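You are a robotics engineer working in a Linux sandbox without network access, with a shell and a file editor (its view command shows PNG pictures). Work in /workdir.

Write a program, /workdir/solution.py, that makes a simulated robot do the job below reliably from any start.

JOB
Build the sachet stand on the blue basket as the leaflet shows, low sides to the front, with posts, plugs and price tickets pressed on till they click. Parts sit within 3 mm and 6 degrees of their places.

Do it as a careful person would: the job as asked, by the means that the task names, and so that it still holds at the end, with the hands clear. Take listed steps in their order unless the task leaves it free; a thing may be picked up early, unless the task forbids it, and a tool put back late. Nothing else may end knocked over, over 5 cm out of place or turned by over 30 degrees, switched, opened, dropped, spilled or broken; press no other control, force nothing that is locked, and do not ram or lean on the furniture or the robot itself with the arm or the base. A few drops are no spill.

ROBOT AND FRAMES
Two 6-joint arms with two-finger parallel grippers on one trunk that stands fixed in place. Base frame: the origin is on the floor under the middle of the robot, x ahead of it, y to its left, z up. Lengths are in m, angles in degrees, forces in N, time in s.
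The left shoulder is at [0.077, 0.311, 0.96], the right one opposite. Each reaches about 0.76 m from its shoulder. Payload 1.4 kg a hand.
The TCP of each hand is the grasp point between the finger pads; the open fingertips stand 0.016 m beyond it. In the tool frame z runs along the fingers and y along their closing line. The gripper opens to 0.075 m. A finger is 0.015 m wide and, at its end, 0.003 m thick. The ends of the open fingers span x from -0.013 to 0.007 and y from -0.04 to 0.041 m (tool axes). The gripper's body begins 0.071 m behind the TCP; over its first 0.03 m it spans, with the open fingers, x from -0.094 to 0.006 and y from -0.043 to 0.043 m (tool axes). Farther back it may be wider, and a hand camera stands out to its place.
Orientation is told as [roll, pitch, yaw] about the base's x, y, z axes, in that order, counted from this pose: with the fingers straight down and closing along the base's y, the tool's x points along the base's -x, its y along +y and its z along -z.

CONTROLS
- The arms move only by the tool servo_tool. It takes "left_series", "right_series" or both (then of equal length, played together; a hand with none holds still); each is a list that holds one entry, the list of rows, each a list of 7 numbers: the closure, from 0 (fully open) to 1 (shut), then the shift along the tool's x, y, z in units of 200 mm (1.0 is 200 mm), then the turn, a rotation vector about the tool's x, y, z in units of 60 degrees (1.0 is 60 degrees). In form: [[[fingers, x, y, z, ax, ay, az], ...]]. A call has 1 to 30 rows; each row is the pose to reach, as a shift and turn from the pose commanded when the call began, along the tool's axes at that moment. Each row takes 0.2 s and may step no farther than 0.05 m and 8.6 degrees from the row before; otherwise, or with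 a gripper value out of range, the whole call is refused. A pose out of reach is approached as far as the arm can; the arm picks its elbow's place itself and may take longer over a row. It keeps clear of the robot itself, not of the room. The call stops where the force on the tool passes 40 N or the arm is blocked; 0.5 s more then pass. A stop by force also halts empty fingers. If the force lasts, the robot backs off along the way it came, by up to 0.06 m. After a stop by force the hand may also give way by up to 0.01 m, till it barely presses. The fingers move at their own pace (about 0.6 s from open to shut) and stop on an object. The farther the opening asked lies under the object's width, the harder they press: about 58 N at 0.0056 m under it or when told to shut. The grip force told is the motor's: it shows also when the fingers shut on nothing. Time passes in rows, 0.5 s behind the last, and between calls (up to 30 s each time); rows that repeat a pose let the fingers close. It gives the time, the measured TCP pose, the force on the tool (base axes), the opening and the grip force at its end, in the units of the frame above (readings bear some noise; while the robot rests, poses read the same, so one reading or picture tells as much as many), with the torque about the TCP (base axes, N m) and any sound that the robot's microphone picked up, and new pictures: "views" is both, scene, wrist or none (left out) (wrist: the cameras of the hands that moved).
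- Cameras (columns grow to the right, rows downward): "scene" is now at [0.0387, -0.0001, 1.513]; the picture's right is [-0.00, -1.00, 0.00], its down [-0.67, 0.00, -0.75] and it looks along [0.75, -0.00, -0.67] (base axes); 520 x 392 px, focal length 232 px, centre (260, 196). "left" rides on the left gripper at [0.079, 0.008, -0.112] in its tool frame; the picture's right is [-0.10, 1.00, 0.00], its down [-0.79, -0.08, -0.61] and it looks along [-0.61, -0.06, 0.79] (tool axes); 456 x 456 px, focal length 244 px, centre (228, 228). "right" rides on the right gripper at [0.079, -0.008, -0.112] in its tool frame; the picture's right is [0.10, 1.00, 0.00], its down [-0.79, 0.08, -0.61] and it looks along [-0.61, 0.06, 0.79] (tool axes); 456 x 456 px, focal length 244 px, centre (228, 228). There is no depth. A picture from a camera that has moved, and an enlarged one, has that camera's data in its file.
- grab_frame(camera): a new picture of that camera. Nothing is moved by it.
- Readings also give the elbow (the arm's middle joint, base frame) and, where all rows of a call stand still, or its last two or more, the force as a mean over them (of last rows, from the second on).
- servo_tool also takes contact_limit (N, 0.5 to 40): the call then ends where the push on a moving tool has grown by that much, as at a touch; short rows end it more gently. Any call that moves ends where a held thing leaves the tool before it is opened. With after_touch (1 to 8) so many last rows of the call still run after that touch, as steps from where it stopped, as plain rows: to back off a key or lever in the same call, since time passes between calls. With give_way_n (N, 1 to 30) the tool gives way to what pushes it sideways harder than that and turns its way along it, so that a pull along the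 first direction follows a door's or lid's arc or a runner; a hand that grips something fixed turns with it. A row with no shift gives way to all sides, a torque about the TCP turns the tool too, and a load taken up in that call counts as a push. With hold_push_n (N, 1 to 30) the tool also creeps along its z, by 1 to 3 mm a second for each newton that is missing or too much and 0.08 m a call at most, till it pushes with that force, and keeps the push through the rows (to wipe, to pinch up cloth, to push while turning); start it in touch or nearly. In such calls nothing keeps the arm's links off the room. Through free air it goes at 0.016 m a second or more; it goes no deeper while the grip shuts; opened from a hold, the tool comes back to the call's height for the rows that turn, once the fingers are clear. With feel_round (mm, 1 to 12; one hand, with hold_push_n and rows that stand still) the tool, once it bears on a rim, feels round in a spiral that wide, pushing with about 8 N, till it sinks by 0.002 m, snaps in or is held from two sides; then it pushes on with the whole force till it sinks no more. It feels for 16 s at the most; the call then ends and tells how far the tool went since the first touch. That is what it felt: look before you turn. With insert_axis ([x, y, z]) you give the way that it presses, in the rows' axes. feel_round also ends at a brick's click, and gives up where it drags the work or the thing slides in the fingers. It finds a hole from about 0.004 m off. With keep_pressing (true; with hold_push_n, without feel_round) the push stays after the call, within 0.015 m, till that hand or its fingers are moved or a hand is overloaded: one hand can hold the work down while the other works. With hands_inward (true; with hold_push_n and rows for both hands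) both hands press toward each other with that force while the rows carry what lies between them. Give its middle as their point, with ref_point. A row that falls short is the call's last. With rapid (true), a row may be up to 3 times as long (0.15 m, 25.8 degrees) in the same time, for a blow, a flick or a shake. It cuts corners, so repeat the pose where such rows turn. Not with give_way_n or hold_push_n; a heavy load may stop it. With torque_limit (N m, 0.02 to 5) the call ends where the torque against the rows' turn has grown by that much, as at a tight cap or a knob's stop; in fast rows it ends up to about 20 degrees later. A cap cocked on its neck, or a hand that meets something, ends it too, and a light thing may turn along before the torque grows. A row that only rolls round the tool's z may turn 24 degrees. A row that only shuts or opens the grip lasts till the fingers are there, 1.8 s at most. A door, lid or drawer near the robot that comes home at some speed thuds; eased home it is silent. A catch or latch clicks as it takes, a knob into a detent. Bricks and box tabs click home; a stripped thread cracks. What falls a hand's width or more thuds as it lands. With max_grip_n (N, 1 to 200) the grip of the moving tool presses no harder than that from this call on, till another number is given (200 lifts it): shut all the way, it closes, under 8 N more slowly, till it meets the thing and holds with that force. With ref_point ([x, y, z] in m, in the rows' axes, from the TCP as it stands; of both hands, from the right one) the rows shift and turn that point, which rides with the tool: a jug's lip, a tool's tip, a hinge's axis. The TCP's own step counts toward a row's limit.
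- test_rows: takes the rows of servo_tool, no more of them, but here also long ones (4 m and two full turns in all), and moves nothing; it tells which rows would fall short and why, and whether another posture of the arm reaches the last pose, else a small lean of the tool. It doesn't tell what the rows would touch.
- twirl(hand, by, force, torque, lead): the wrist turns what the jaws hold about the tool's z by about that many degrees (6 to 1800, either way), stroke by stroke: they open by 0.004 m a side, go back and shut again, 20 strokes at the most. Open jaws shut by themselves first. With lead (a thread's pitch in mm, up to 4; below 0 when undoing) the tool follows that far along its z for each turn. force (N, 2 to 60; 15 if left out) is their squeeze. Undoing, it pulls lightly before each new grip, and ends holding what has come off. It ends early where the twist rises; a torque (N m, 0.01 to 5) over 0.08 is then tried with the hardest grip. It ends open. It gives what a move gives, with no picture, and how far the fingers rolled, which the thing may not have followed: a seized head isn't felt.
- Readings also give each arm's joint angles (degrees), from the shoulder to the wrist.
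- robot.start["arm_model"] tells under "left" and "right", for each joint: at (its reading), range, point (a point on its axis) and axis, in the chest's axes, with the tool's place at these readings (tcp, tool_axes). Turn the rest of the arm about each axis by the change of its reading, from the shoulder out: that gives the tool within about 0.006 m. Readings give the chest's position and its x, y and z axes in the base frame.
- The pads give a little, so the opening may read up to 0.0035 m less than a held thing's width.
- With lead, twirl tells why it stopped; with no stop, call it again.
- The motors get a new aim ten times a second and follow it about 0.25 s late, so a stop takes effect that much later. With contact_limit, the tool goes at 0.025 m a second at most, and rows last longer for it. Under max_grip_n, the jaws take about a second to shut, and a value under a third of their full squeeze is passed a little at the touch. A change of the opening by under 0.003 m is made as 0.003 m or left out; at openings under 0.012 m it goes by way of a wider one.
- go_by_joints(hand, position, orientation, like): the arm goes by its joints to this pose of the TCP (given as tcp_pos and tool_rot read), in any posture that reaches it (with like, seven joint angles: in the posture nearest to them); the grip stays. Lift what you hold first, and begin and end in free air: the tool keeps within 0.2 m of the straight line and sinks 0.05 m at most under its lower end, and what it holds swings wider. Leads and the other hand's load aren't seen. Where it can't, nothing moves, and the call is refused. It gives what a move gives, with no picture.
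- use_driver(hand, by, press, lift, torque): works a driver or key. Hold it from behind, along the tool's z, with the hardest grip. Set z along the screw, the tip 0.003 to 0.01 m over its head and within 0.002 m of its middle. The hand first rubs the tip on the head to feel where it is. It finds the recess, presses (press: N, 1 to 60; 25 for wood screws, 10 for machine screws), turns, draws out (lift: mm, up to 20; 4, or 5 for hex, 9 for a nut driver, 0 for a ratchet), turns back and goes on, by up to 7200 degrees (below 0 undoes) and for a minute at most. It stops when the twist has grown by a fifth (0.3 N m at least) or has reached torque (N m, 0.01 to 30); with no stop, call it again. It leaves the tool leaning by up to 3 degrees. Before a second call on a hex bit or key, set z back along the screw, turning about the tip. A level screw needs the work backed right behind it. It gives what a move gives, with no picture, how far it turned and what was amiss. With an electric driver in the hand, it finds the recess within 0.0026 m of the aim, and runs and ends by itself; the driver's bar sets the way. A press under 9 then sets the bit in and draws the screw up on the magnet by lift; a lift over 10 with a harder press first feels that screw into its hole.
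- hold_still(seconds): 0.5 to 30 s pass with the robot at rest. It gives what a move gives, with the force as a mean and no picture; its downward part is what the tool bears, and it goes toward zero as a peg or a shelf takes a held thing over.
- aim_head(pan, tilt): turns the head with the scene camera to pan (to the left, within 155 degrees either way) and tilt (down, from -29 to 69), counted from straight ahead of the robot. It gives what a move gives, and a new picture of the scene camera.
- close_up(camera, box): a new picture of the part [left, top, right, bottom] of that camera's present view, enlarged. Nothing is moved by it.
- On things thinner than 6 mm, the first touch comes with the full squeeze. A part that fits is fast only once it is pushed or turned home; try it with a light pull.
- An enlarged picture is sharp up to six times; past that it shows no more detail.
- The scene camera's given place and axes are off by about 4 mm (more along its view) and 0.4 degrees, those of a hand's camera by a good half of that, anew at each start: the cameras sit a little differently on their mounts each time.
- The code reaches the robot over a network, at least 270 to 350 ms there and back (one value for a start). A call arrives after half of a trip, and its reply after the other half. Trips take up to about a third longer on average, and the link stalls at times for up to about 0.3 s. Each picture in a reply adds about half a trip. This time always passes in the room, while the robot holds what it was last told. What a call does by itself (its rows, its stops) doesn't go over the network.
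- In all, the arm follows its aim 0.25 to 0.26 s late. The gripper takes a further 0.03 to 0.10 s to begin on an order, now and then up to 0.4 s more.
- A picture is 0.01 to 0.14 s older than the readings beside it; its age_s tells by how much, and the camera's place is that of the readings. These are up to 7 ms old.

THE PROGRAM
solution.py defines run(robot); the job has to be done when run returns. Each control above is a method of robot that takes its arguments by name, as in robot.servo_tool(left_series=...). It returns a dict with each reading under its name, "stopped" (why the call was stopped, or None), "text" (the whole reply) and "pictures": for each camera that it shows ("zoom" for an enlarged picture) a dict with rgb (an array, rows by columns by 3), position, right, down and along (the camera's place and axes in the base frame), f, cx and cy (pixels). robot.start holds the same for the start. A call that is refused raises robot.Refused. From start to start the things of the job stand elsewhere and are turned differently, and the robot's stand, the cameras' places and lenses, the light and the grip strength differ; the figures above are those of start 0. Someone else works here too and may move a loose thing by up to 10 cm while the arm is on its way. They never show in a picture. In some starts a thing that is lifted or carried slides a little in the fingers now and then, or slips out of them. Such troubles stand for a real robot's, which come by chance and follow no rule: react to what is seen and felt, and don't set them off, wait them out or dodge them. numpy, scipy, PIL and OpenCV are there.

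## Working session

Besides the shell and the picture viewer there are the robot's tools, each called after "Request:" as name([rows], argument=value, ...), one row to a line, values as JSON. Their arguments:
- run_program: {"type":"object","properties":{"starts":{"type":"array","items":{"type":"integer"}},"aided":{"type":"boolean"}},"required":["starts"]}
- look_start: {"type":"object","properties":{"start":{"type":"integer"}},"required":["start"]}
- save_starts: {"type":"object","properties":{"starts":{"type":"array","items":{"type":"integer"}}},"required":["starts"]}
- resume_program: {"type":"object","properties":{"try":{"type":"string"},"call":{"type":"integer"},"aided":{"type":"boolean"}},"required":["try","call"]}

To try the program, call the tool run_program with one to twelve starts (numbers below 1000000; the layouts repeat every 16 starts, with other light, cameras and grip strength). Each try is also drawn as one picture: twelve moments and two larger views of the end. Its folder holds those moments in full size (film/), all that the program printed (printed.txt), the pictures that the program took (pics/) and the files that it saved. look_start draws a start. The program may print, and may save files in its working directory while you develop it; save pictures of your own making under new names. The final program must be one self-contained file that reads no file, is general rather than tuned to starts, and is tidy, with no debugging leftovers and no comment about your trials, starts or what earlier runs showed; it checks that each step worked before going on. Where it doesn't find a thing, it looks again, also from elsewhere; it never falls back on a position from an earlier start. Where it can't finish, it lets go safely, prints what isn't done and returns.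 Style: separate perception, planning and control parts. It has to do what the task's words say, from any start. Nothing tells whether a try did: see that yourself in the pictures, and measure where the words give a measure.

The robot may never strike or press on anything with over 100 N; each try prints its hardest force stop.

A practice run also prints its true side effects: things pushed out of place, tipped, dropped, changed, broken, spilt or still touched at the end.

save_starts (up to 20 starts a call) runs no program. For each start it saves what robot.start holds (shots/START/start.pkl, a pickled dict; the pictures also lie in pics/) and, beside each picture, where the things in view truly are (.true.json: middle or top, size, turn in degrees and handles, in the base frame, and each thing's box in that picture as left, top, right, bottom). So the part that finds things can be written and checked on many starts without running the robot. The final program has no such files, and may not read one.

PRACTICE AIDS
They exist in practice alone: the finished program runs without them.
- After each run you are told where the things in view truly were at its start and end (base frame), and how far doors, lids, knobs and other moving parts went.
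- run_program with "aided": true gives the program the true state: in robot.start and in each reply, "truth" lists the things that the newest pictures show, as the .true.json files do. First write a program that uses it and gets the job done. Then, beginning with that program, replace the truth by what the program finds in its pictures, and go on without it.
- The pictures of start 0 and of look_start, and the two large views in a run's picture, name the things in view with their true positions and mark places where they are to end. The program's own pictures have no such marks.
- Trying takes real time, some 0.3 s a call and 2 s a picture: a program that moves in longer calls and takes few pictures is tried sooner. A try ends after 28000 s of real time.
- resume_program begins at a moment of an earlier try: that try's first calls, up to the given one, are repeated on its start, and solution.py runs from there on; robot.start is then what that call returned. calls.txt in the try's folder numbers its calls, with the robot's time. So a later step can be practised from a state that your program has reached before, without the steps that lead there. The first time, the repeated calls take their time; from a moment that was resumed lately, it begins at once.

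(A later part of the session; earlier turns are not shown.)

```bash
cd /workdir && cat src/50_job.py
```

```text
# ======================================================================================
# The job
# ======================================================================================

class Builder:
    FRESH_GRIP = spread([1.5, 0.5, 1.5], [1, 2, 1])
    CARRIED_GRIP = spread([2, 0.4, 2], [1, 4, 1])
    SLID_GRIP = spread([6, 0.5, 6], [1, 14, 1])
    TAPS = ((0, 0), (-1, 0), (1, 0), (-0.5, 1.2), (0.5, -1.2), (-2, 0), (2, 0))
    STILL_GRIP = spread([0.4, 0.2, 0.4], [0.3, 0.7, 0.3])

    def __init__(self, robot):
        self.bench = Bench()
        self.hands = [Hand(side, robot.start) for side in HANDS]
        self.arms = {hand: Arm(robot, hand) for hand in self.hands}
        self.eyes = Eyes(robot, self.bench, self.hands)
        self.done = 0
        self.home = None

    def get_ready(self):
        for arm in self.arms.values():
            arm.follow([inverse(arm.side, rest_pose(arm.side))])
            arm.anchor()
        self.eyes.survey()
        for hand, side in zip(self.hands, (1, -1)):
            for _ in range(3):
                self.travel(hand, pose(tool_axes(-15 * side, 8), (0.42, 0.22 * side - 0.03, 0.91)))
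                if self.eyes.meet(hand):
                    break
                self.take_stock()

    def take_stock(self):
        """Takes the hands out of the way and looks where everything is."""
        for hand in self.hands:
            self.park(hand)
        self.eyes.survey()

    def park(self, hand):
        if np.linalg.norm((hand.world - rest_pose(hand.side))[:3, 3]) > 0.05:
            self._go(hand, rest_pose(hand.side))

    def travel(self, hand, goal):
        for other in self.hands:
            if other is not hand:
                self.park(other)
        self._go(hand, goal)

    def _go(self, hand, goal):
        arm, carried = self.arms[hand], self.bench.group(hand)
        sweep = Sweep(hand, hand.width, [thing for thing in self.eyes.known() if thing not in carried], carried)
        arm.anchor()
        if sweep.room(hand.world) < 0.8:
            up, back = shift_mm(0, 0, 35) @ hand.world, hand.world @ shift_mm(0, 0, -35)
            arm.line(up if carried or sweep.room(up) > min(sweep.room(back), 0.8) else back)
        route = plan_route(sweep, goal)
        if route is None:
            raise Trouble(f"there is no free way for the {hand.side} hand")
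        arm.follow(route[1:])

    def build(self):
        for kind, colour, bearer, at in list(leaflet_steps())[self.done:]:
            parts = [thing for thing in self.bench.things
                     if (thing.kind, thing.colour) == (kind, colour) and not thing.rides_on(self.bench.stand)]
            part = min(parts, key=lambda part: part.world[1, 3])
            self.insist(self.mount, part, self.bench.baskets[bearer], shift_mm(*at))
            self.done += 1
        self.insist(self.put_stand_back)
        self.take_stock()

    def insist(self, action, *arguments):
        """Carries out an action; after trouble it looks at everything again and tries anew."""
        for attempt in range(5, -1, -1):
            try:
                if self.eyes.unsure:
                    self.take_stock()
                return action(*arguments)
            except Trouble as trouble:
                if not attempt:
                    raise
                print(f"{trouble}; looking again")
                self.eyes.unsure = True
                self.check_grips()

    def check_grips(self):
        for hand in self.hands:
            for part in self.bench.group(hand):
                if hand.width < 0.3 * KINDS[part.kind].width * MM:
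                    self.take_stock()
                    raise RuntimeError(f"the {part.name} slipped out of the hand")

    def mount(self, part, bearer, seat):
        if part.root not in self.hands:
            plan = plan_move(part, bearer.world @ seat, self.hands, self.eyes.known())
            if plan.cost > 2 * EASY_MOVE:
                slide = plan_help(part, bearer, seat, self.hands, self.bench, plan.cost)
                if slide.handle:
                    self.slide(slide)
                    plan = plan_move(part, bearer.world @ seat, self.hands, self.eyes.known())
            if plan is NO_PLAN:
                raise Trouble(f"no hand can take the {part.name}")
            part.local = part.local @ plan.source_turn
            self.seat_turn = plan.seat_turn
            self.pick(plan.hand, part, plan.grasp)
        self.place(part.root, part, bearer, seat @ self.seat_turn)

    def put_stand_back(self):
        stand = self.bench.stand
        if self.home is not None and np.linalg.norm((stand.world - self.home)[:3, 3]) > 35 * MM:
            slide = plan_slide(stand, self.home, self.hands, self.bench)
            if slide is NO_SLIDE:
                raise Trouble("the stand cannot be slid back")
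            self.slide(slide)

    def slide(self, slide):
        """Slides a basket, with all that it bears, over the table."""
        handle, basket, hand = slide.handle, slide.handle.parent, slide.plan.hand
        arm, kind = self.arms[hand], KINDS[handle.kind]
        if basket is self.bench.stand and self.home is None:
            self.home = basket.world
        handle.local = handle.local @ slide.plan.source_turn
        self.take_hold(hand, handle, slide.plan.grasp)
        held = inv(hand.world) @ basket.world
        arm.line(slide.goal @ inv(held), 0.5)
        arm.relax()
        arm.fingers(kind.opening * MM)
        moved = hand.world @ held
        basket.put(on_table(*moved[:2, 3], yaw_of(moved)))
        basket.doubt = spread([5, 5, 0], [0, 0, 3])
        arm.line(standing_off(kind, hand.world, kind.overlap + 28))
        self.eyes.look(hand, self.close_views(hand, basket))

    def take_hold(self, hand, part, grasp):
        arm, kind, eyes = self.arms[hand], KINDS[part.kind], self.eyes

        def at(mm):
            return standing_off(kind, part.world @ grasp, mm)

        arm.fingers(kind.opening * MM)
        self.travel(hand, at(kind.overlap + 28))
        eyes.look(hand, [eyes.hand_view(hand)], [part])
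        arm.settle(at(kind.overlap + 8), 2.0)
        arm.line(at(5))
        eyes.look(hand, [eyes.hand_view(hand)], search=False)
        arm.settle(at(0), 1.0)
        arm.fingers(0)
        if not -3.5 < hand.width / MM - kind.width < 1.5 or hand.width < 0.8 * MM:
            arm.fingers(kind.opening * MM)
            raise Trouble(f"the fingers did not close on the {part.name}")

    def pick(self, hand, part, grasp):
        arm, kind, eyes = self.arms[hand], KINDS[part.kind], self.eyes
        self.take_hold(hand, part, grasp)
        hand.grip.local = np.eye(4)
        part.attach(hand.grip)
        part.local[1, 3] -= (part.local @ grasp)[1, 3]
        eyes.look(hand, [eyes.hand_view(hand)], slack={hand.grip: self.FRESH_GRIP}, search=False)
        arm.load = (kind.weight, apply(inv(hand.world) @ part.world, part.ball[0]))
        start = hand.world
        for rise in (8, kind.depth + 4, kind.depth + 30):
            arm.line(shift_mm(0, 0, rise) @ start)
        self.look_at_load(hand, part, self.close_views(hand, part), self.CARRIED_GRIP)

    def look_at_load(self, hand, part, views, slack, *others):
        """Fits a held part, and searches wider if it has slid in the fingers."""
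        try:
            self.eyes.look(hand, views, [part, *others], {hand.grip: slack}, slack is self.CARRIED_GRIP)
        except Trouble:
            self.eyes.look(hand, views, [part, *others], {hand.grip: self.SLID_GRIP})

    def close_views(self, hand, part):
        whole = self.eyes.hand_view(hand)
        centre = apply(part.world, (0, 0, 15 * MM))
        if part.ball[1] > 0.05:
            return [whole, self.eyes.scene_view(centre, 4.5)]
        return [whole, self.eyes.hand_view(hand, whole, centre, 3), self.eyes.scene_view(centre, 6)]

    def place(self, hand, part, bearer, seat):
        arm, kind, eyes = self.arms[hand], KINDS[part.kind], self.eyes
        arm.clicked = False
        self.insert(hand, part, bearer, seat)
        if kind.shoulder:
            eyes.look(hand, [eyes.hand_view(hand)], slack={hand.grip: self.STILL_GRIP}, search=False)
            if np.abs((inv(bearer.world @ seat) @ part.world)[:3, 3] / (3.5, 4, 6)).max() > MM:
                raise Trouble(f"the {part.name} went down beside its place")
            arm.press(apply(inv(hand.world), part.world[:3, 3]))
        arm.load = (0.0, np.zeros(3))
        arm.relax()
        arm.fingers(kind.opening * MM)
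        part.attach(bearer)
        part.local = seat.copy()
        arm.shift((0, 0, kind.overlap + 10))
        eyes.look(hand, self.close_views(hand, part), [part], {part: spread([1, 1, 4], 2)})
        miss = to_vector(inv(seat) @ part.local)
        if kind.shoulder and not arm.clicked:
            self.tamp(hand, part)
            miss[2] = 0
        arm.shift((0, 0, 15))
        if kind.shoulder and not arm.clicked:
            raise Trouble(f"the {part.name} did not click")
        if not arm.clicked and (np.linalg.norm(miss[:3]) > 2.5 * MM or np.linalg.norm(miss[3:5]) > 4 * DEG):
            raise Trouble(f"the {part.name} does not sit in its place")
        part.local = seat.copy()

    def insert(self, hand, part, bearer, seat):
        """Lowers a held part into its seat; where it lands on a rim, it is lifted and aimed a little aside."""
        arm, kind = self.arms[hand], KINDS[part.kind]
        feet = np.array([(x, y, 0) for x, y in kind.feet]) * MM
        clear_of_rear_wall, to_rear_wall = (-6, 0.5) if part.kind == "divider" else (0, 0)

        def held():
            return inv(hand.world) @ part.world

        def at(*mm):
            return bearer.world @ shift_mm(*mm) @ seat @ inv(held())

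        def height():
            return apply(inv(bearer.world @ seat) @ part.world, feet)[:, 2].mean() / MM

        self.travel(hand, at(clear_of_rear_wall, 0, kind.depth + 28))
        self.look_at_load(hand, part, [self.eyes.hand_view(hand)], self.CARRIED_GRIP, bearer)
        arm.line(at(clear_of_rear_wall, 0, kind.depth + 10))
        for x, y in self.TAPS:
            self.look_at_load(hand, part, self.close_views(hand, part), self.FRESH_GRIP)
            arm.settle(at(x + to_rear_wall, y, kind.depth + 3.5), kind.within, apply(held(), feet))
            for way in (7, 4, 3):
                if height() > kind.depth - 4.5:
                    arm.shift((0, 0, -way), 0.5)
            if height() <= kind.depth - 4.5:
                break
            arm.relax()
            arm.line(at(0, 0, kind.depth + 8))
        else:
            raise Trouble(f"the {part.name} does not find its way in")
        for left in (12, 2.5, 4.5):
            if height() > left:
                arm.shift((0, 0, -min(height() - 0.5, 12)), 0.7)
        if height() > 7:
            raise Trouble(f"the {part.name} sticks on its way in")

    def tamp(self, hand, part):
        """Pushes a part home with the fingertips on its shoulder, where a grip would slide."""
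        arm, kind = self.arms[hand], KINDS[part.kind]
        tip = np.array([5, 0, 15.5]) * MM
        T = hand.world.copy()
        T[:3, 3] += apply(part.world, (0, 0, kind.shoulder * MM)) - apply(T, tip)
        arm.settle(shift_mm(0, 0, 6) @ T, 1.0)
        arm.fingers((11 if part.kind == "post" else 4) * MM)
        arm.line(shift_mm(0, 0, -1) @ T, 0.5)
        arm.press(tip, 33)
        arm.shift((0, 0, 20))


def run(robot):
    builder = Builder(robot)
    builder.get_ready()
    builder.build()
```

```bash
cd /workdir && cat src/00_head.py src/10_models.py
```

```text
"""Builds the three-tier sachet stand with two soft, roughly calibrated arms.

Parts of this file: geometry, models, perception, planning, control, the job.
Poses are 4x4 matrices in metres; the shapes of things are written in millimetres.
"""
import contextlib
import itertools
from collections import namedtuple
from functools import cached_property

import cv2
import numpy as np
from scipy.spatial import ConvexHull
from scipy.spatial.transform import Rotation

MM = 1e-3
DEG = np.pi / 180
TABLE_Z = 0.74
HANDS = ("left", "right")


class Trouble(Exception):
    """A step did not work."""


# ======================================================================================
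# Geometry
# ======================================================================================

FINGERS_DOWN = np.diag([-1.0, 1.0, -1.0])
UP = np.array([0.0, 0.0, 1.0])


def pose(rotation=None, position=(0, 0, 0)):
    T = np.eye(4)
    T[:3, 3] = position
    if rotation is not None:
        T[:3, :3] = rotation
    return T


def shift_mm(x=0.0, y=0.0, z=0.0):
    return pose(None, np.array([x, y, z]) * MM)


def inv(T):
    return pose(T[:3, :3].T, -T[:3, :3].T @ T[:3, 3])


def apply(T, points):
    return np.asarray(points) @ T[:3, :3].T + T[:3, 3]


def turn(axis, degrees):
    i, j = {"x": (1, 2), "y": (2, 0), "z": (0, 1)}[axis]
    R = np.eye(3)
    R[i, i] = R[j, j] = np.cos(degrees * DEG)
    R[j, i] = np.sin(degrees * DEG)
    R[i, j] = -R[j, i]
    return R


def from_vector(v):
    """Pose from (shift, rotation vector)."""
    return pose(Rotation.from_rotvec(v[3:]).as_matrix(), v[:3])


def to_vector(T):
    return np.r_[T[:3, 3], Rotation.from_matrix(T[:3, :3]).as_rotvec()]


def between(A, B, share):
    return A @ from_vector(share * to_vector(inv(A) @ B))


def unit(v):
    return v / np.maximum(np.linalg.norm(v, axis=-1, keepdims=True), 1e-12)


def on_table(x, y, yaw):
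    return pose(turn("z", yaw), (x, y, TABLE_Z))


def yaw_of(T):
    return np.arctan2(T[1, 0], T[0, 0]) / DEG


def lean_of(T):
    return np.arccos(np.clip(T[2, 2], -1, 1)) / DEG


def tool_axes(heading, tilt, roll=0.0):
    """Tool axes with the fingers tilted from straight down toward a heading."""
    return turn("z", heading) @ turn("y", -tilt) @ FINGERS_DOWN @ turn("z", roll)


def spread(mm, degrees):
    """Covariance of a pose in its own axes; each argument is one number or three."""
    return np.diag(np.r_[np.ones(3) * mm * MM, np.ones(3) * degrees * DEG] ** 2 + 1e-14)


def ball_round(points):
    centre = (points.min(0) + points.max(0)) / 2
    return centre, np.linalg.norm(points - centre, axis=1).max()


class Frame:
    """A pose that rides on a parent frame, with the solids that ride on it."""

    def __init__(self, name, solids=(), local=None, parent=None):
        self.name, self.solids, self.parent = name, list(solids), parent
        self.local = np.eye(4) if local is None else local

    @property
    def world(self):
        return self.local if self.parent is None else self.parent.world @ self.local

    @property
    def root(self):
        return self if self.parent is None else self.parent.root

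    @cached_property
    def corners(self):
        return np.vstack([solid.corners for solid in self.solids])

    @cached_property
    def ball(self):
        return ball_round(self.corners)

    @cached_property
    def skin(self):
        return surface_points(self.solids, 4 if self.ball[1] < 0.08 else 9)

    def put(self, world):
        self.local = world.copy() if self.parent is None else inv(self.parent.world) @ world

    def attach(self, parent):
        world = self.world
        self.parent = parent
        self.put(world)

    def rides_on(self, other):
        return self is other or (self.parent is not None and self.parent.rides_on(other))


class Solid:
    """A convex piece of one colour. Only `traced` pieces are exact enough to be fitted."""

    def __init__(self, corners_mm, colour, traced=True):
        self.corners = np.asarray(corners_mm, float) * MM
        self.colour, self.traced = colour, traced
        hull = ConvexHull(self.corners)
        self.planes = np.unique(np.round(hull.equations, 7), axis=0)
        self.ball = ball_round(self.corners)
        self.edges = sorted({
            tuple(sorted(np.delete(simplex, k)))
            for face, simplex in enumerate(hull.simplices)
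            for k, other in enumerate(hull.neighbors[face])
            if hull.equations[face, :3] @ hull.equations[other, :3] < 0.9999})

    def distance(self, points):
        """Lower bound of the distance of points from the solid; negative inside."""
        return (points @ self.planes[:, :3].T + self.planes[:, 3]).max(-1)

    def hit(self, eye, rays, shrink):
        """Distance along each ray to the solid (inf at a miss) and the normal there."""
        slope = rays @ self.planes[:, :3].T + 1e-13
        reach = -(self.planes[:, :3] @ eye + self.planes[:, 3] + shrink) / slope
        entries = np.where(slope < 0, reach, -np.inf)
        entry, leave = entries.max(1), np.where(slope > 0, reach, np.inf).min(1)
        return np.where((entry < leave) & (entry > 0), entry, np.inf), self.planes[entries.argmax(1), :3]

    def outline(self, eye, step):
        """Points and tangents of all lines that may show as edges from the eye."""
        return _joined([_line(self.corners[i], self.corners[j], step) for i, j in self.edges])


class Round(Solid):
    """An upright cylinder or blunt cone."""

    def __init__(self, x, y, bottom, top, colour, traced=True):
        angles = np.arange(16) * np.pi / 8
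        super().__init__([(x + r * np.cos(a), y + r * np.sin(a), z) for r, z in (bottom, top) for a in angles],
                         colour, traced)
        self.rings = [(np.array([x, y, z]) * MM, r * MM) for r, z in (bottom, top)]

    def hit(self, eye, rays, shrink):
        (c0, r0), (c1, r1) = self.rings
        start, height = eye - c0, c1[2] - c0[2]
        flare = (r1 - r0) / height
        radius = r0 - shrink + flare * start[2]
        a = rays[:, 0] ** 2 + rays[:, 1] ** 2 - (flare * rays[:, 2]) ** 2 + 1e-13
        b = rays[:, :2] @ start[:2] - flare * rays[:, 2] * radius
        c = start[:2] @ start[:2] - radius ** 2
        ends = (np.array([[shrink], [height - shrink]]) - start[2]) / (rays[:, 2] + 1e-13)
        near, far = ends.min(0), ends.max(0)
        on_end = a * near ** 2 + 2 * b * near + c <= 0
        root = b * b - a * c
        side = (-b - np.sqrt(np.abs(root))) / a
        reach = np.where(on_end, near, np.where((root > 0) & (side > near) & (side < far), side, np.inf))
        normals = unit(np.c_[unit(start[:2] + side[:, None] * rays[:, :2]), np.full(len(rays), -flare)])
        normals[on_end] = UP * np.sign(start[2])
        return np.where(reach > 0, reach, np.inf), normals

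    def outline(self, eye, step):
        (c0, r0), (c1, r1) = self.rings
        lines = [_circle(centre, r, step) for centre, r in self.rings]
        away = eye - c0
        cosine = (r0 + (r1 - r0) * away[2] / (c1[2] - c0[2])) / max(np.hypot(*away[:2]), 1e-9)
        if abs(cosine) < 1:
            for angle in np.arctan2(away[1], away[0]) + np.arccos(cosine) * np.array([-1, 1]):
                out = np.array([np.cos(angle), np.sin(angle), 0])
                lines.append(_line(c0 + r0 * out, c1 + r1 * out, step))
        return _joined(lines)


def _line(a, b, step):
    count = int(np.clip(round(np.linalg.norm(b - a) / step), 1, 40))
    return a + np.outer((np.arange(count) + 0.5) / count, b - a), np.tile(unit(b - a), (count, 1))


def _circle(centre, radius, step):
    count = int(np.clip(2 * np.pi * radius / step, 8, 48))
    a = np.arange(count) * 2 * np.pi / count
    return centre + radius * np.c_[np.cos(a), np.sin(a), 0 * a], np.c_[-np.sin(a), np.cos(a), 0 * a]


def _joined(lines):
    return tuple(np.vstack(column) for column in zip(*lines))


def box(xs, ys, zs, colour, traced=True):
    return Solid(list(itertools.product(xs, ys, zs)), colour, traced)


def lathe(profile, colour, x=0.0, y=0.0):
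    """Round pieces from a profile of (radius, height) points."""
    return [Round(x, y, a, b, colour) for a, b in zip(profile, profile[1:]) if b[1] > a[1]]


# ======================================================================================
# Models. Origins lie in the middle of a thing's foot; x points to its back, y to its left.
# ======================================================================================

TIERS = ("blue", "red", "green")
CORNERS = {"rear left": (60, 95), "rear right": (60, -95), "front left": (-60, 95), "front right": (-60, -95)}
RIM = 44.0
LOW_RIM = 29.4
FLOOR = 4.0
PEG = 13.0
TIER = 100.0
CLIP = 13.2
TICKET_LEFT = 45.0


def both(half):
    return -half, half


def basket(colour):
    solids = [box(both(61.5), both(96.5), (0, FLOOR), colour)]
    for xs, ys, top in (((58.5, 61.5), both(85), RIM), ((-61.5, -58.5), both(85), LOW_RIM),
                        (both(50), (93.5, 96.5), RIM), (both(50), (-96.5, -93.5), RIM)):
        solids += [box(xs, ys, (FLOOR, 8), colour), box(xs, ys, (8, top - 6), colour, False),
                   box(xs, ys, (top - 6, top), colour)]
    for x, y in CORNERS.values():
        solids += lathe([(11, 0), (11, RIM)], colour, x, y)
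    return solids


def post(colour):
    return lathe([(4, 0), (6, 2), (6, PEG), (9, PEG), (9, 69), (4.7, 69), (4.7, 77), (2.7, 81)], colour)


def plug():
    return lathe([(4, 0), (6, 2), (6, PEG), (11, PEG), (11, 26.2), (8, 31.2)], "white")


def ticket(colour):
    return [box(both(4.7), both(18.9), (CLIP, 33.2), colour), box((-5.3, -4), both(17.1), (15.8, 31.2), "white"),
            *(box((k * 1.8, k * 4.7), both(18.9), (0, CLIP), colour) for k in both(1))]


def divider():
    return [box(both(57.5), both(1.5), (0, 30), "white"), box(both(24), both(1.5), (30, 52), "white")]


def header():
    legs = [lathe([(3, 0), (5, 3), (5, PEG), (8, PEG), (8, 63), (5.5, 65.3)], "yellow", 0, y) for y in both(95)]
    return legs[0] + legs[1] + [box(both(1.8), both(88), (21, 62), "yellow")]


def post_rack():
    return [box(both(42), both(82), (0, 21), "wood")]


def ticket_rack():
    return [box(both(20), both(85), (0, 11.2), "wood"), box(both(1.3), both(82), (11.2, 23.3), "wood")]


def divider_rack():
    rails = [box(both(40), (y + side * 2, y + side * 8), (8, 20), "wood") for y in (-40, 0, 40) for side in (-1, 1)]
    return [box(both(45), both(60), (0, 8), "wood")] + rails


def plug_rack():
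    return [box(both(22), both(42), (0, 21), "wood")]


def header_rack():
    return [box(both(16), both(112), (0, 21), "wood")]


def finger(side):
    """One finger in the tool's axes, with its pad in the plane y = 0."""
    cuts = [(12.3, -3.3, -0.8, 1.8), (0, -16.6, -0.2, 3.9), (-15, -30.7, 0.7, 6.8), (-35, -51.2, 2.5, 15.3),
            (-44, -68, 3, 21), (-50, -95, 3, 22), (-58, -95, 3, 22)]
    rings = [[(x, side * y, z) for x in (7.7, back) for y in (inner, outer)] for z, back, inner, outer in cuts]
    return [Solid(a + b, "dark", traced=k < 3) for k, (a, b) in enumerate(zip(rings, rings[1:]))]


def palm():
    """The gripper behind its fingers, in the tool's axes."""
    return [box((-95, 7), both(48), (-72, -54), "dark", False), box((-94, 6), both(43), (-86, -72), "dark", False),
            Round(-44, 0, (31, -200), (31, -86), "dark", False), box((-15, 72), both(8), (-125, -117), "dark", False)]


def camera_case():
    return [box(both(11), both(11), (-22, -1), "dark", False)]


def arm_links():
    """Upper arm, forearm and wrist, each in the axes of the joint that moves it."""
    return [[box(both(40), both(42), (-40, 300), "dark", False)],
            [Round(-60, 0, (34, 0), (34, 280), "dark", False), box((-95, 40), both(42), (-40, 110), "dark", False)],
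            [box(both(40), both(38), (-30, 105), "dark", False), box((-105, 0), both(32), (40, 105), "dark", False)]]


def surface_points(solids, spacing_mm):
    """Points spread over the faces of solids."""
    step, points = spacing_mm * MM, []
    for solid in solids:
        for a, b, c in solid.corners[ConvexHull(solid.corners).simplices]:
            count = int(np.linalg.norm([a - b, b - c, c - a], axis=1).max() / step) + 1
            i, j = np.triu_indices(count + 1)
            points.append((np.outer(i, a) + np.outer(j - i, b) + np.outer(count - j, c)) / count)
    points = np.vstack([solid.corners for solid in solids] + points)
    return points[np.unique(np.floor(points / step), axis=0, return_index=True)[1]]


# How each kind of part is handled: the width where it is held and the opening that goes round it,
# how far the fingers reach down it, how deep it goes in, where it goes in and how closely it has
# to be aimed, the height of the face that takes a push if it has to click (all mm), its weight (N)
# and the turn (degrees) after which it looks the same. Baskets are slid by corners or pillars.
Kind = namedtuple("Kind", "width opening overlap depth feet within shoulder weight symmetry")
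KINDS = {
    "basket": Kind(3, 20, 28, 12, list(CORNERS.values()), 1.3, None, 1.4, 360),
    "post": Kind(18, 32, 42, PEG, [(0, 0)], 1.1, 69, 0.1, 10),
    "plug": Kind(22, 36, 17, PEG, [(0, 0)], 1.1, 31, 0.1, 10),
    "ticket": Kind(38, 51, 17, 14, [(0, -19), (0, 19)], 0.7, 34, 0.1, 360),
    "divider": Kind(3, 20, 22, 26, [(-57, 0), (57, 0)], 0.8, None, 0.15, 180),
    "header": Kind(16, 28, 22, PEG, [(0, -95), (0, 95)], 1.5, None, 0.55, 360),
    "corner": Kind(22, 36, 26, 0, [], 0, None, 0, 10),
    "pillar": Kind(18, 32, 26, 0, [], 0, None, 0, 10),
}


class Thing(Frame):
    """A part or a rack. `doubt` is the covariance of its pose on what carries it."""

    def __init__(self, kind, solids, parent=None, at=(0, 0, 0)):
        self.kind, self.colour = kind, solids[0].colour
        super().__init__(kind if self.colour == "wood" else f"{self.colour} {kind}", solids, shift_mm(*at), parent)
        self.doubt = spread(0.1, 0.1)


class Bench:
    """The kit on the table: three baskets and five racks with their parts."""

    def __init__(self):
        self.baskets = {colour: Thing("basket", basket(colour)) for colour in TIERS}
        self.stand = self.baskets["blue"]
        racks = [Thing("header rack", header_rack()), Thing("post rack", post_rack()),
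                 Thing("ticket rack", ticket_rack()), Thing("divider rack", divider_rack()),
                 Thing("plug rack", plug_rack())]
        self.things = [*self.baskets.values(), *racks, Thing("header", header(), racks[0], (0, 0, 8))]
        self.things += [Thing("post", post(colour), racks[1], (x, y, 8))
                        for x, colour in ((-22, "blue"), (22, "red")) for y in (-60, -20, 20, 60)]
        self.things += [Thing("ticket", ticket(colour), racks[2], (0, y, 12))
                        for y, colour in ((-58, "blue"), (0, "green"), (58, "red"))]
        self.things += [Thing("divider", divider(), racks[3], (0, y, 8)) for y in (-40, 0, 40)]
        self.things += [Thing("plug", plug(), racks[4], (0, y, 8)) for y in both(22)]

    def loose(self):
        return [thing for thing in self.things if thing.parent is None]

    def group(self, *frames):
        return [thing for thing in self.things if any(thing.rides_on(frame) for frame in frames)]

    def handles(self, basket):
        """The round pieces at a basket's front by which it can be slid: its posts, or else its corners."""
        posts = any(thing.kind == "post" and thing.parent is basket for thing in self.things)
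        kind, height = ("pillar", 62) if posts else ("corner", 36)
        shape = lathe([(KINDS[kind].width / 2, z) for z in both(8)], basket.colour)
        return [Thing(kind, shape, basket, (-60, y, height)) for y in both(95)]
```

```bash
cd /workdir && cat src/15_kinematics.py src/20_perception.py
```

```text
# ======================================================================================
# The arm. Joints: heading, shoulder, elbow, wrist pitch, wrist yaw, roll (radians).
# ======================================================================================

ARM_BASE = {"left": np.array([0.06, 0.3, 0.96]), "right": np.array([0.06, -0.3, 0.96])}
JOINT_AXES = "zyyyxz"
LINKS = np.array([[20, 0, 0], [0, 0, 264], [-60, 0, 245], [0, 0, 74], [0, 0, 0], [44, 0, 166.6]]) * MM
LEVERS = np.array([1.0, 1.0, 0.7, 0.35, 0.3, 0.3])
JOINT_RANGE = np.array([[-140, 140], [-88, 118], [14, 175], [-88, 88], [-88, 88], [-118, 118]]) * DEG


def chain(hand, q):
    """Poses of the six joints and of the tool."""
    poses = [pose(None, ARM_BASE[hand])]
    for axis, angle, link in zip(JOINT_AXES, q, LINKS):
        poses[-1] = poses[-1] @ pose(turn(axis, angle / DEG))
        poses.append(poses[-1] @ pose(None, link))
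    return poses


def forward(hand, q):
    return chain(hand, q)[-1]


def jacobian(hand, q):
    """Motion of the tool along and about its own axes per joint."""
    *joints, tool = chain(hand, q)
    local = np.array([inv(tool) @ T for T in joints])
    axes = np.array([T[:3, "xyz".index(axis)] for T, axis in zip(local, JOINT_AXES)])
    return np.c_[np.cross(local[:, :3, 3], axes), axes].T


def inverse(hand, T):
    """Joint angles for a tool pose; out of reach, those of the straight arm."""
    wrist = T[:3, 3] - T[:3, :3] @ LINKS[5] - ARM_BASE[hand]
    heading = np.arctan2(wrist[1], wrist[0])
    R = turn("z", -heading / DEG) @ T[:3, :3]
    pitch = np.arctan2(R[0, 2], R[2, 2]) % (2 * np.pi)
    out = np.hypot(*wrist[:2]) - LINKS[0, 0] - LINKS[3, 2] * np.sin(pitch)
    up = wrist[2] - LINKS[3, 2] * np.cos(pitch)
    upper, fore = LINKS[1, 2], np.linalg.norm(LINKS[2])
    cosine = np.clip((out ** 2 + up ** 2 - upper ** 2 - fore ** 2) / (2 * upper * fore), -1, 1)
    bend = np.arccos(cosine)
    shoulder = np.arctan2(out, up) - np.arctan2(fore * np.sin(bend), upper + fore * cosine)
    elbow = bend - np.arctan2(LINKS[2, 0], LINKS[2, 2])
    return np.array([heading, shoulder, elbow, pitch - shoulder - elbow,
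                     -np.arcsin(np.clip(R[1, 2], -1, 1)), np.arctan2(R[1, 0], R[1, 1])])


def joint_room(q):
    """Degrees to the nearest joint limit; a straight elbow counts as one."""
    return min((q - JOINT_RANGE[:, 0]).min(), (JOINT_RANGE[:, 1] - q).min()) / DEG


# ======================================================================================
# Perception: the models' edges are matched with the edges in the pictures.
# ======================================================================================

COLOURS = ("blue", "red", "green", "yellow", "wood", "dark", "white", "plain")
BLUE, RED, GREEN, YELLOW, WOOD, DARK, WHITE, PLAIN = range(8)
TABLE_RGB = np.array([150.0, 137.0, 108.0])


def ramp(value, low, high):
    return np.clip((value - low) / (high - low), 0, 1)


def colour_fits(rgb):
    """How well white-balanced colours fit each of COLOURS, from 0 to 1, along a new first axis."""
    total = rgb.sum(-1)
    r, g, b = np.moveaxis(rgb, -1, 0) / (total + 20)
    brightest = rgb.max(-1)
    blue = ramp(b - r, 0.10, 0.25)
    red = ramp(r - g, 0.22, 0.38)
    green = ramp(g - np.maximum(r, b), 0.08, 0.20)
    warm = ramp(r - g, 0.03, 0.07) * (1 - red)
    wood = ramp(r - b, 0.17, 0.25) * warm * ramp(brightest, 30, 45)
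    yellow = ramp(g - b, 0.27, 0.35) * warm * ramp(brightest, 55, 85)
    grey = 1 - np.maximum.reduce([blue, red, green, ramp(r - b, 0.24, 0.36) * warm])
    dark = ramp(brightest, 75, 45) * grey
    white = ramp(r - b, 0.24, 0.15) * ramp(brightest, 50, 75) * grey
    plain = ramp(brightest, 35, 55) * grey
    return np.array([blue, red, green, yellow, wood, dark, white, plain], np.float32)


def camera_pose(picture):
    axes = np.column_stack([picture["right"], picture["down"], picture["along"]])
    return pose(Rotation.from_matrix(axes).as_matrix(), picture["position"])


def passing(eye, rays, centre, radius):
    """Indices of the rays that pass through a ball."""
    offset = centre - eye
    clear = offset @ offset - radius ** 2
    return np.flatnonzero(rays @ offset > (np.sqrt(clear) if clear > 0 else -np.inf))


class View:
    """A picture and the frame of the camera that took it."""

    def __init__(self, picture, camera, gain):
        self.rgb = (np.asarray(picture["rgb"]) * gain).astype(np.float32)
        self.camera, self.f = camera, picture["f"]
        self.centre = np.array([picture["cx"], picture["cy"]]) - 0.5
        self.size = np.array(self.rgb.shape[1::-1])
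        self._maps = {}

    def project(self, points):
        local = apply(inv(self.camera.world), points)
        depth = local[..., 2]
        return self.centre + self.f * local[..., :2] / np.maximum(depth, 1e-3)[..., None], depth

    def rays(self, pixels):
        local = np.c_[(pixels - self.centre) / self.f, np.ones(len(pixels))]
        return unit(local) @ self.camera.world[:3, :3].T

    def shows(self, pixels, border=0):
        return np.all((pixels >= border) & (pixels <= self.size - 1 - border), axis=-1)

    def share_shown(self, body):
        pixels, depth = self.project(apply(body.world, body.skin[::3]))
        return np.mean(self.shows(pixels) & (depth > 0.02))

    def sample(self, pixels):
        return cv2.remap(self.rgb, pixels.astype(np.float32), None, cv2.INTER_CUBIC, borderMode=cv2.BORDER_REPLICATE)

    def lookup(self, colours, pixels, blur):
        """Blurred fit of the given colours at the given pixels."""
        if 0 not in self._maps:
            self._maps[0] = colour_fits(cv2.GaussianBlur(self.rgb, (0, 0), 0.6))
        if blur not in self._maps:
            self._maps[blur] = np.array([cv2.GaussianBlur(m, (0, 0), blur) for m in self._maps[0]])
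        at = np.clip(pixels + 0.5, 0, self.size - 1).astype(np.int32)
        return self._maps[blur][colours, at[..., 1], at[..., 0]]

    def cast(self, pixels, scene, shrink=0.0):
        """What the models put at these pixels: range, colour, normal and whether it is traced."""
        rays, eye = self.rays(pixels), self.camera.world[:3, 3]
        reach, colours = np.full(len(rays), np.inf), np.full(len(rays), PLAIN)
        normals, traced = np.zeros_like(rays), np.ones(len(rays), bool)
        for body in scene:
            T = body.world
            start, local = (eye - T[:3, 3]) @ T[:3, :3], rays @ T[:3, :3]
            if not len(passing(start, local, *body.ball)):
                continue
            for solid in body.solids:
                near = passing(start, local, *solid.ball)
                if len(near):
                    found, normal = solid.hit(start, local[near], shrink)
                    closer = found < reach[near]
                    near = near[closer]
                    reach[near], normals[near] = found[closer], normal[closer] @ T[:3, :3].T
                    colours[near], traced[near] = COLOURS.index(solid.colour), solid.traced
        return reach, colours, normals, traced


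class Edges:
    """The edge points of one body that a view should show, with what lies on their two sides."""

    def __init__(self, view, body, scene, spacing=6.0):
        self.view, self.body = view, body
        T, eye = body.world, view.camera.world[:3, 3]
        start = apply(inv(T), eye)
        points, tangents = _joined([
            s.outline(start, spacing * np.linalg.norm(s.ball[0] - start) / view.f) for s in body.solids if s.traced])
        pixels, depth = view.project(apply(T, points))
        keep = np.flatnonzero(view.shows(pixels, 4) & (depth > 0.025))
        reach = view.cast(pixels[keep], scene, 0.05 * MM)[0]
        keep = keep[reach > np.linalg.norm(points[keep] - start, axis=1)]
        points, pixels = points[keep], pixels[keep]
        along = unit(view.project(apply(T, points + 1e-5 * tangents[keep]))[0] - pixels)
        across = along[:, ::-1] * [1, -1]
        probes = pixels + np.array([-2.2, -0.15, 0.15, 2.2])[:, None, None] * across
        reach, colours, normals, traced = (
            a.reshape(4, len(pixels), *a.shape[1:]) for a in view.cast(probes.reshape(-1, 2), scene))
        rise = normals[2, :, 2] - normals[1, :, 2]
        clean = (colours[0] == colours[1]) & (colours[2] == colours[3])
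        clean &= ~((colours == DARK) & ~traced).any(0)
        shaded = (np.abs(rise) > 0.6) & traced.all(0) & (colours[1] != DARK)
        shaded &= (np.abs(normals[0, :, 2] - normals[1, :, 2]) + np.abs(normals[3, :, 2] - normals[2, :, 2])) < 0.2
        keep = clean & ((colours[1] != colours[2]) | shaded)
        self.points, self.pixels, self.across = points[keep], pixels[keep], across[keep]
        self.sides, self.solid_sides, self.rise = colours[1:3, keep], traced[1:3, keep], np.sign(rise[keep])

    def __len__(self):
        return len(self.points)

    def motion(self, frames):
        """Pixel motion (n, 2, 6 per frame) as each frame moves along and about its own axes."""
        camera = self.view.camera
        points = apply(self.body.world, self.points)
        x, y, z = apply(inv(camera.world), points).T
        one, zero = np.ones_like(x), np.zeros_like(x)
        lens = np.array([[one, zero, -x / z], [zero, one, -y / z]]) * self.view.f / z
        lens = lens.transpose(2, 0, 1) @ camera.world[:3, :3].T
        blocks = []
        for frame in frames:
            T = frame.world
            shift = (self.body.rides_on(frame) - camera.rides_on(frame)) * lens @ T[:3, :3]
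            blocks += [shift, np.cross(apply(inv(T), points)[:, None], shift)]
        return np.concatenate(blocks, axis=2)

    def candidates(self, span, count=5):
        """Offsets across each edge point at which the picture has a fitting edge, and their merit."""
        steps = np.arange(-np.ceil(span) - 4, np.ceil(span) + 4.1, 0.5)
        line = self.pixels[:, None] + steps[:, None] * self.across[:, None]
        along = self.across[:, None, ::-1] * [1, -1]
        profile = sum(self.view.sample(line + k * along) for k in (-1, 0, 1)) / 3
        profile = cv2.GaussianBlur(np.maximum(profile, 0), (7, 1), 1.1)
        slope = np.gradient(profile, axis=1) * 2
        strength = np.linalg.norm(slope, axis=2)
        fits, rows = colour_fits(profile), np.arange(len(self))
        merit = np.ones_like(strength)
        for colours, solid, offset in zip(self.sides, self.solid_sides, (4, -4)):
            fit = np.maximum(fits[colours, rows], fits[PLAIN] * ~solid[:, None])
            merit *= np.roll(fit, offset, axis=1)
        key = self.sides.min(0)
        step = np.roll(fits[key, rows], 4, axis=1) - np.roll(fits[key, rows], -4, axis=1)
        step *= np.where(key == self.sides[0], 1, -1)[:, None]
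        shaded = self.sides[0] == self.sides[1]
        merit[shaded] *= 0.6 * (slope[shaded].sum(2) * self.rise[shaded, None] > 0)
        coloured = ~shaded & (key < WHITE) & (self.sides.max(0) != WOOD)
        merit[coloured] *= ramp(step[coloured], 0.1, 0.5)
        peak = (strength > np.roll(strength, 1, axis=1)) & (strength >= np.roll(strength, -1, axis=1))
        merit *= peak * ramp(strength, 2.0, 9.0) * (np.abs(steps) <= span + 1)
        merit *= strength / (cv2.dilate(strength, np.ones((1, 11), np.uint8)) + 1e-6)
        best = np.clip(np.argsort(-merit, axis=1)[:, :count], 1, len(steps) - 2)
        before, at, after = (strength[rows[:, None], best + k] for k in (-1, 0, 1))
        fine = np.clip(0.25 * (after - before) / np.maximum(2 * at - before - after, 1e-6), -0.25, 0.25)
        return steps[best] + fine, merit[rows[:, None], best]


class Fit:
    """Moves frames so that the bodies' edges lie on those in the views.

    `loose` maps each frame that may move to the covariance of its present pose. Afterwards
    `covariance` holds what is left of it, and `support` tells how well a body was seen.
    """

    def __init__(self, views, bodies, scene, loose):
        self.views, self.bodies, self.scene = views, bodies, scene
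        self.frames = list(loose)
        self.anchors = [frame.local.copy() for frame in self.frames]
        self.prior = np.zeros((6 * len(loose),) * 2)
        for k, covariance in enumerate(loose.values()):
            self.prior[6 * k:6 * k + 6, 6 * k:6 * k + 6] = covariance
        self.posterior = self.prior
        self.matches = []

    def run(self, search=True):
        if search:
            self.search()
        for span in (9.0, 4.0, 2.5):
            self.refine(span)
        return self

    def covariance(self, frame):
        k = 6 * self.frames.index(frame)
        return self.posterior[k:k + 6, k:k + 6]

    def support(self, *bodies):
        """The share of the bodies' expected edge points that were found, and how many were expected."""
        found = np.concatenate([[]] + [hits for edges, hits in self.matches if not bodies or edges.body in bodies])
        return found.sum() / max(len(found), 1), len(found)

    def misses(self, *bodies):
        """Whether the views speak against the bodies being where they are thought to be."""
        share, expected = self.support(*bodies)
        return (0.55 - share) * expected > 16

    def undo(self):
        for frame, anchor in zip(self.frames, self.anchors):
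            frame.local = anchor.copy()

    def _edges(self, spacing):
        found = [Edges(view, body, self.scene, spacing)
                 for view in self.views for body in self.bodies if view.share_shown(body)]
        return [edges for edges in found if len(edges)]

    def _offset(self):
        return np.concatenate([to_vector(inv(a) @ f.local) for a, f in zip(self.anchors, self.frames)])

    def _move(self, change):
        for frame, v in zip(self.frames, change.reshape(-1, 6)):
            frame.local = frame.local @ from_vector(v)

    def search(self, trials=900):
        """Coarse alignment: random poses are scored by the colours on both sides of the edges."""
        random = np.random.default_rng(0)
        groups = [(e, np.flatnonzero((e.sides[0] != e.sides[1]) & (e.sides.min(0) < WHITE))) for e in self._edges(8.0)]
        thin = 1 + sum(len(rows) for _, rows in groups) // 300
        groups = [(e, rows[::thin], e.motion(self.frames)[rows[::thin]]) for e, rows in groups if len(rows)]
        if not groups:
            return
        root = np.linalg.cholesky(self.prior)
        motion = np.concatenate([m for _, _, m in groups]).reshape(-1, len(root)) @ root
        _, gains, modes = np.linalg.svd(motion / np.sqrt(len(motion) / 2), full_matrices=False)
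        gains, modes = gains[gains > 1.5], modes[gains > 1.5] @ root.T
        if not len(gains):
            return
        cloud = random.normal(size=(3 * trials, len(gains))) * random.uniform(0.3, 1.5, (3 * trials, 1))
        for blur in (8, 4, 4, 2, 2)[0 if gains[0] > 12 else 2:]:
            score, count = 0.0, 0
            for edges, rows, moves in groups:
                at = edges.pixels[rows] + (cloud @ (moves @ modes.T).reshape(-1, len(gains)).T).reshape(-1, len(rows), 2)
                key = edges.sides[:, rows].min(0)
                out = edges.across[rows] * np.where(key == edges.sides[0, rows], blur, -blur)[:, None]
                score = score + (edges.view.lookup(key, at - out, blur) - edges.view.lookup(key, at + out, blur)).sum(1)
                count += len(rows)
            best = cloud[np.argsort(0.002 * (cloud ** 2).sum(1) - score / count)[:trials // 30]]
            jitter = random.normal(size=(trials, len(gains))) * np.minimum(0.45 * blur / gains, 0.5)
            cloud = np.vstack([best, np.repeat(best, 30, axis=0) + jitter])
        self._move(best[0] @ modes)

    def refine(self, span):
        """Robust least squares on the edges found within `span` pixels."""
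        groups = self._edges(6.0)
        self.matches = []
        if not groups:
            return
        offsets, merit = (np.vstack(column) for column in zip(*(e.candidates(span) for e in groups)))
        J = np.vstack([np.einsum("ni,nij->nj", e.across, e.motion(self.frames)) for e in groups])
        floor = np.concatenate([
            np.hypot(0.45, 0.12 * MM * e.view.f / e.view.project(apply(e.body.world, e.points))[1]) for e in groups])
        stiffness, offset = np.linalg.inv(self.prior), self._offset()
        change = np.zeros(len(offset))
        for width in np.geomspace(span / 2, 0.3, 12):
            sigma = np.hypot(width, floor)
            miss = (offsets - (J @ change)[:, None]) / sigma[:, None]
            belief = merit * np.exp(-0.5 * miss ** 2)
            total = belief.sum(1)
            weight = total / (total + 0.15) / (2 * sigma) ** 2
            wanted = (belief * offsets).sum(1) / (total + 1e-12)
            information = J.T @ (weight[:, None] * J) + stiffness
            change = np.linalg.solve(information, J.T @ (weight * wanted) - stiffness @ offset)
        self._move(change)
        self.posterior = np.linalg.inv(information)
        hits = ((np.abs(miss) < 2.2) & (merit > 0.08)).any(1)
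        self.matches = list(zip(groups, np.split(hits, np.cumsum([len(e) for e in groups])[:-1])))
```

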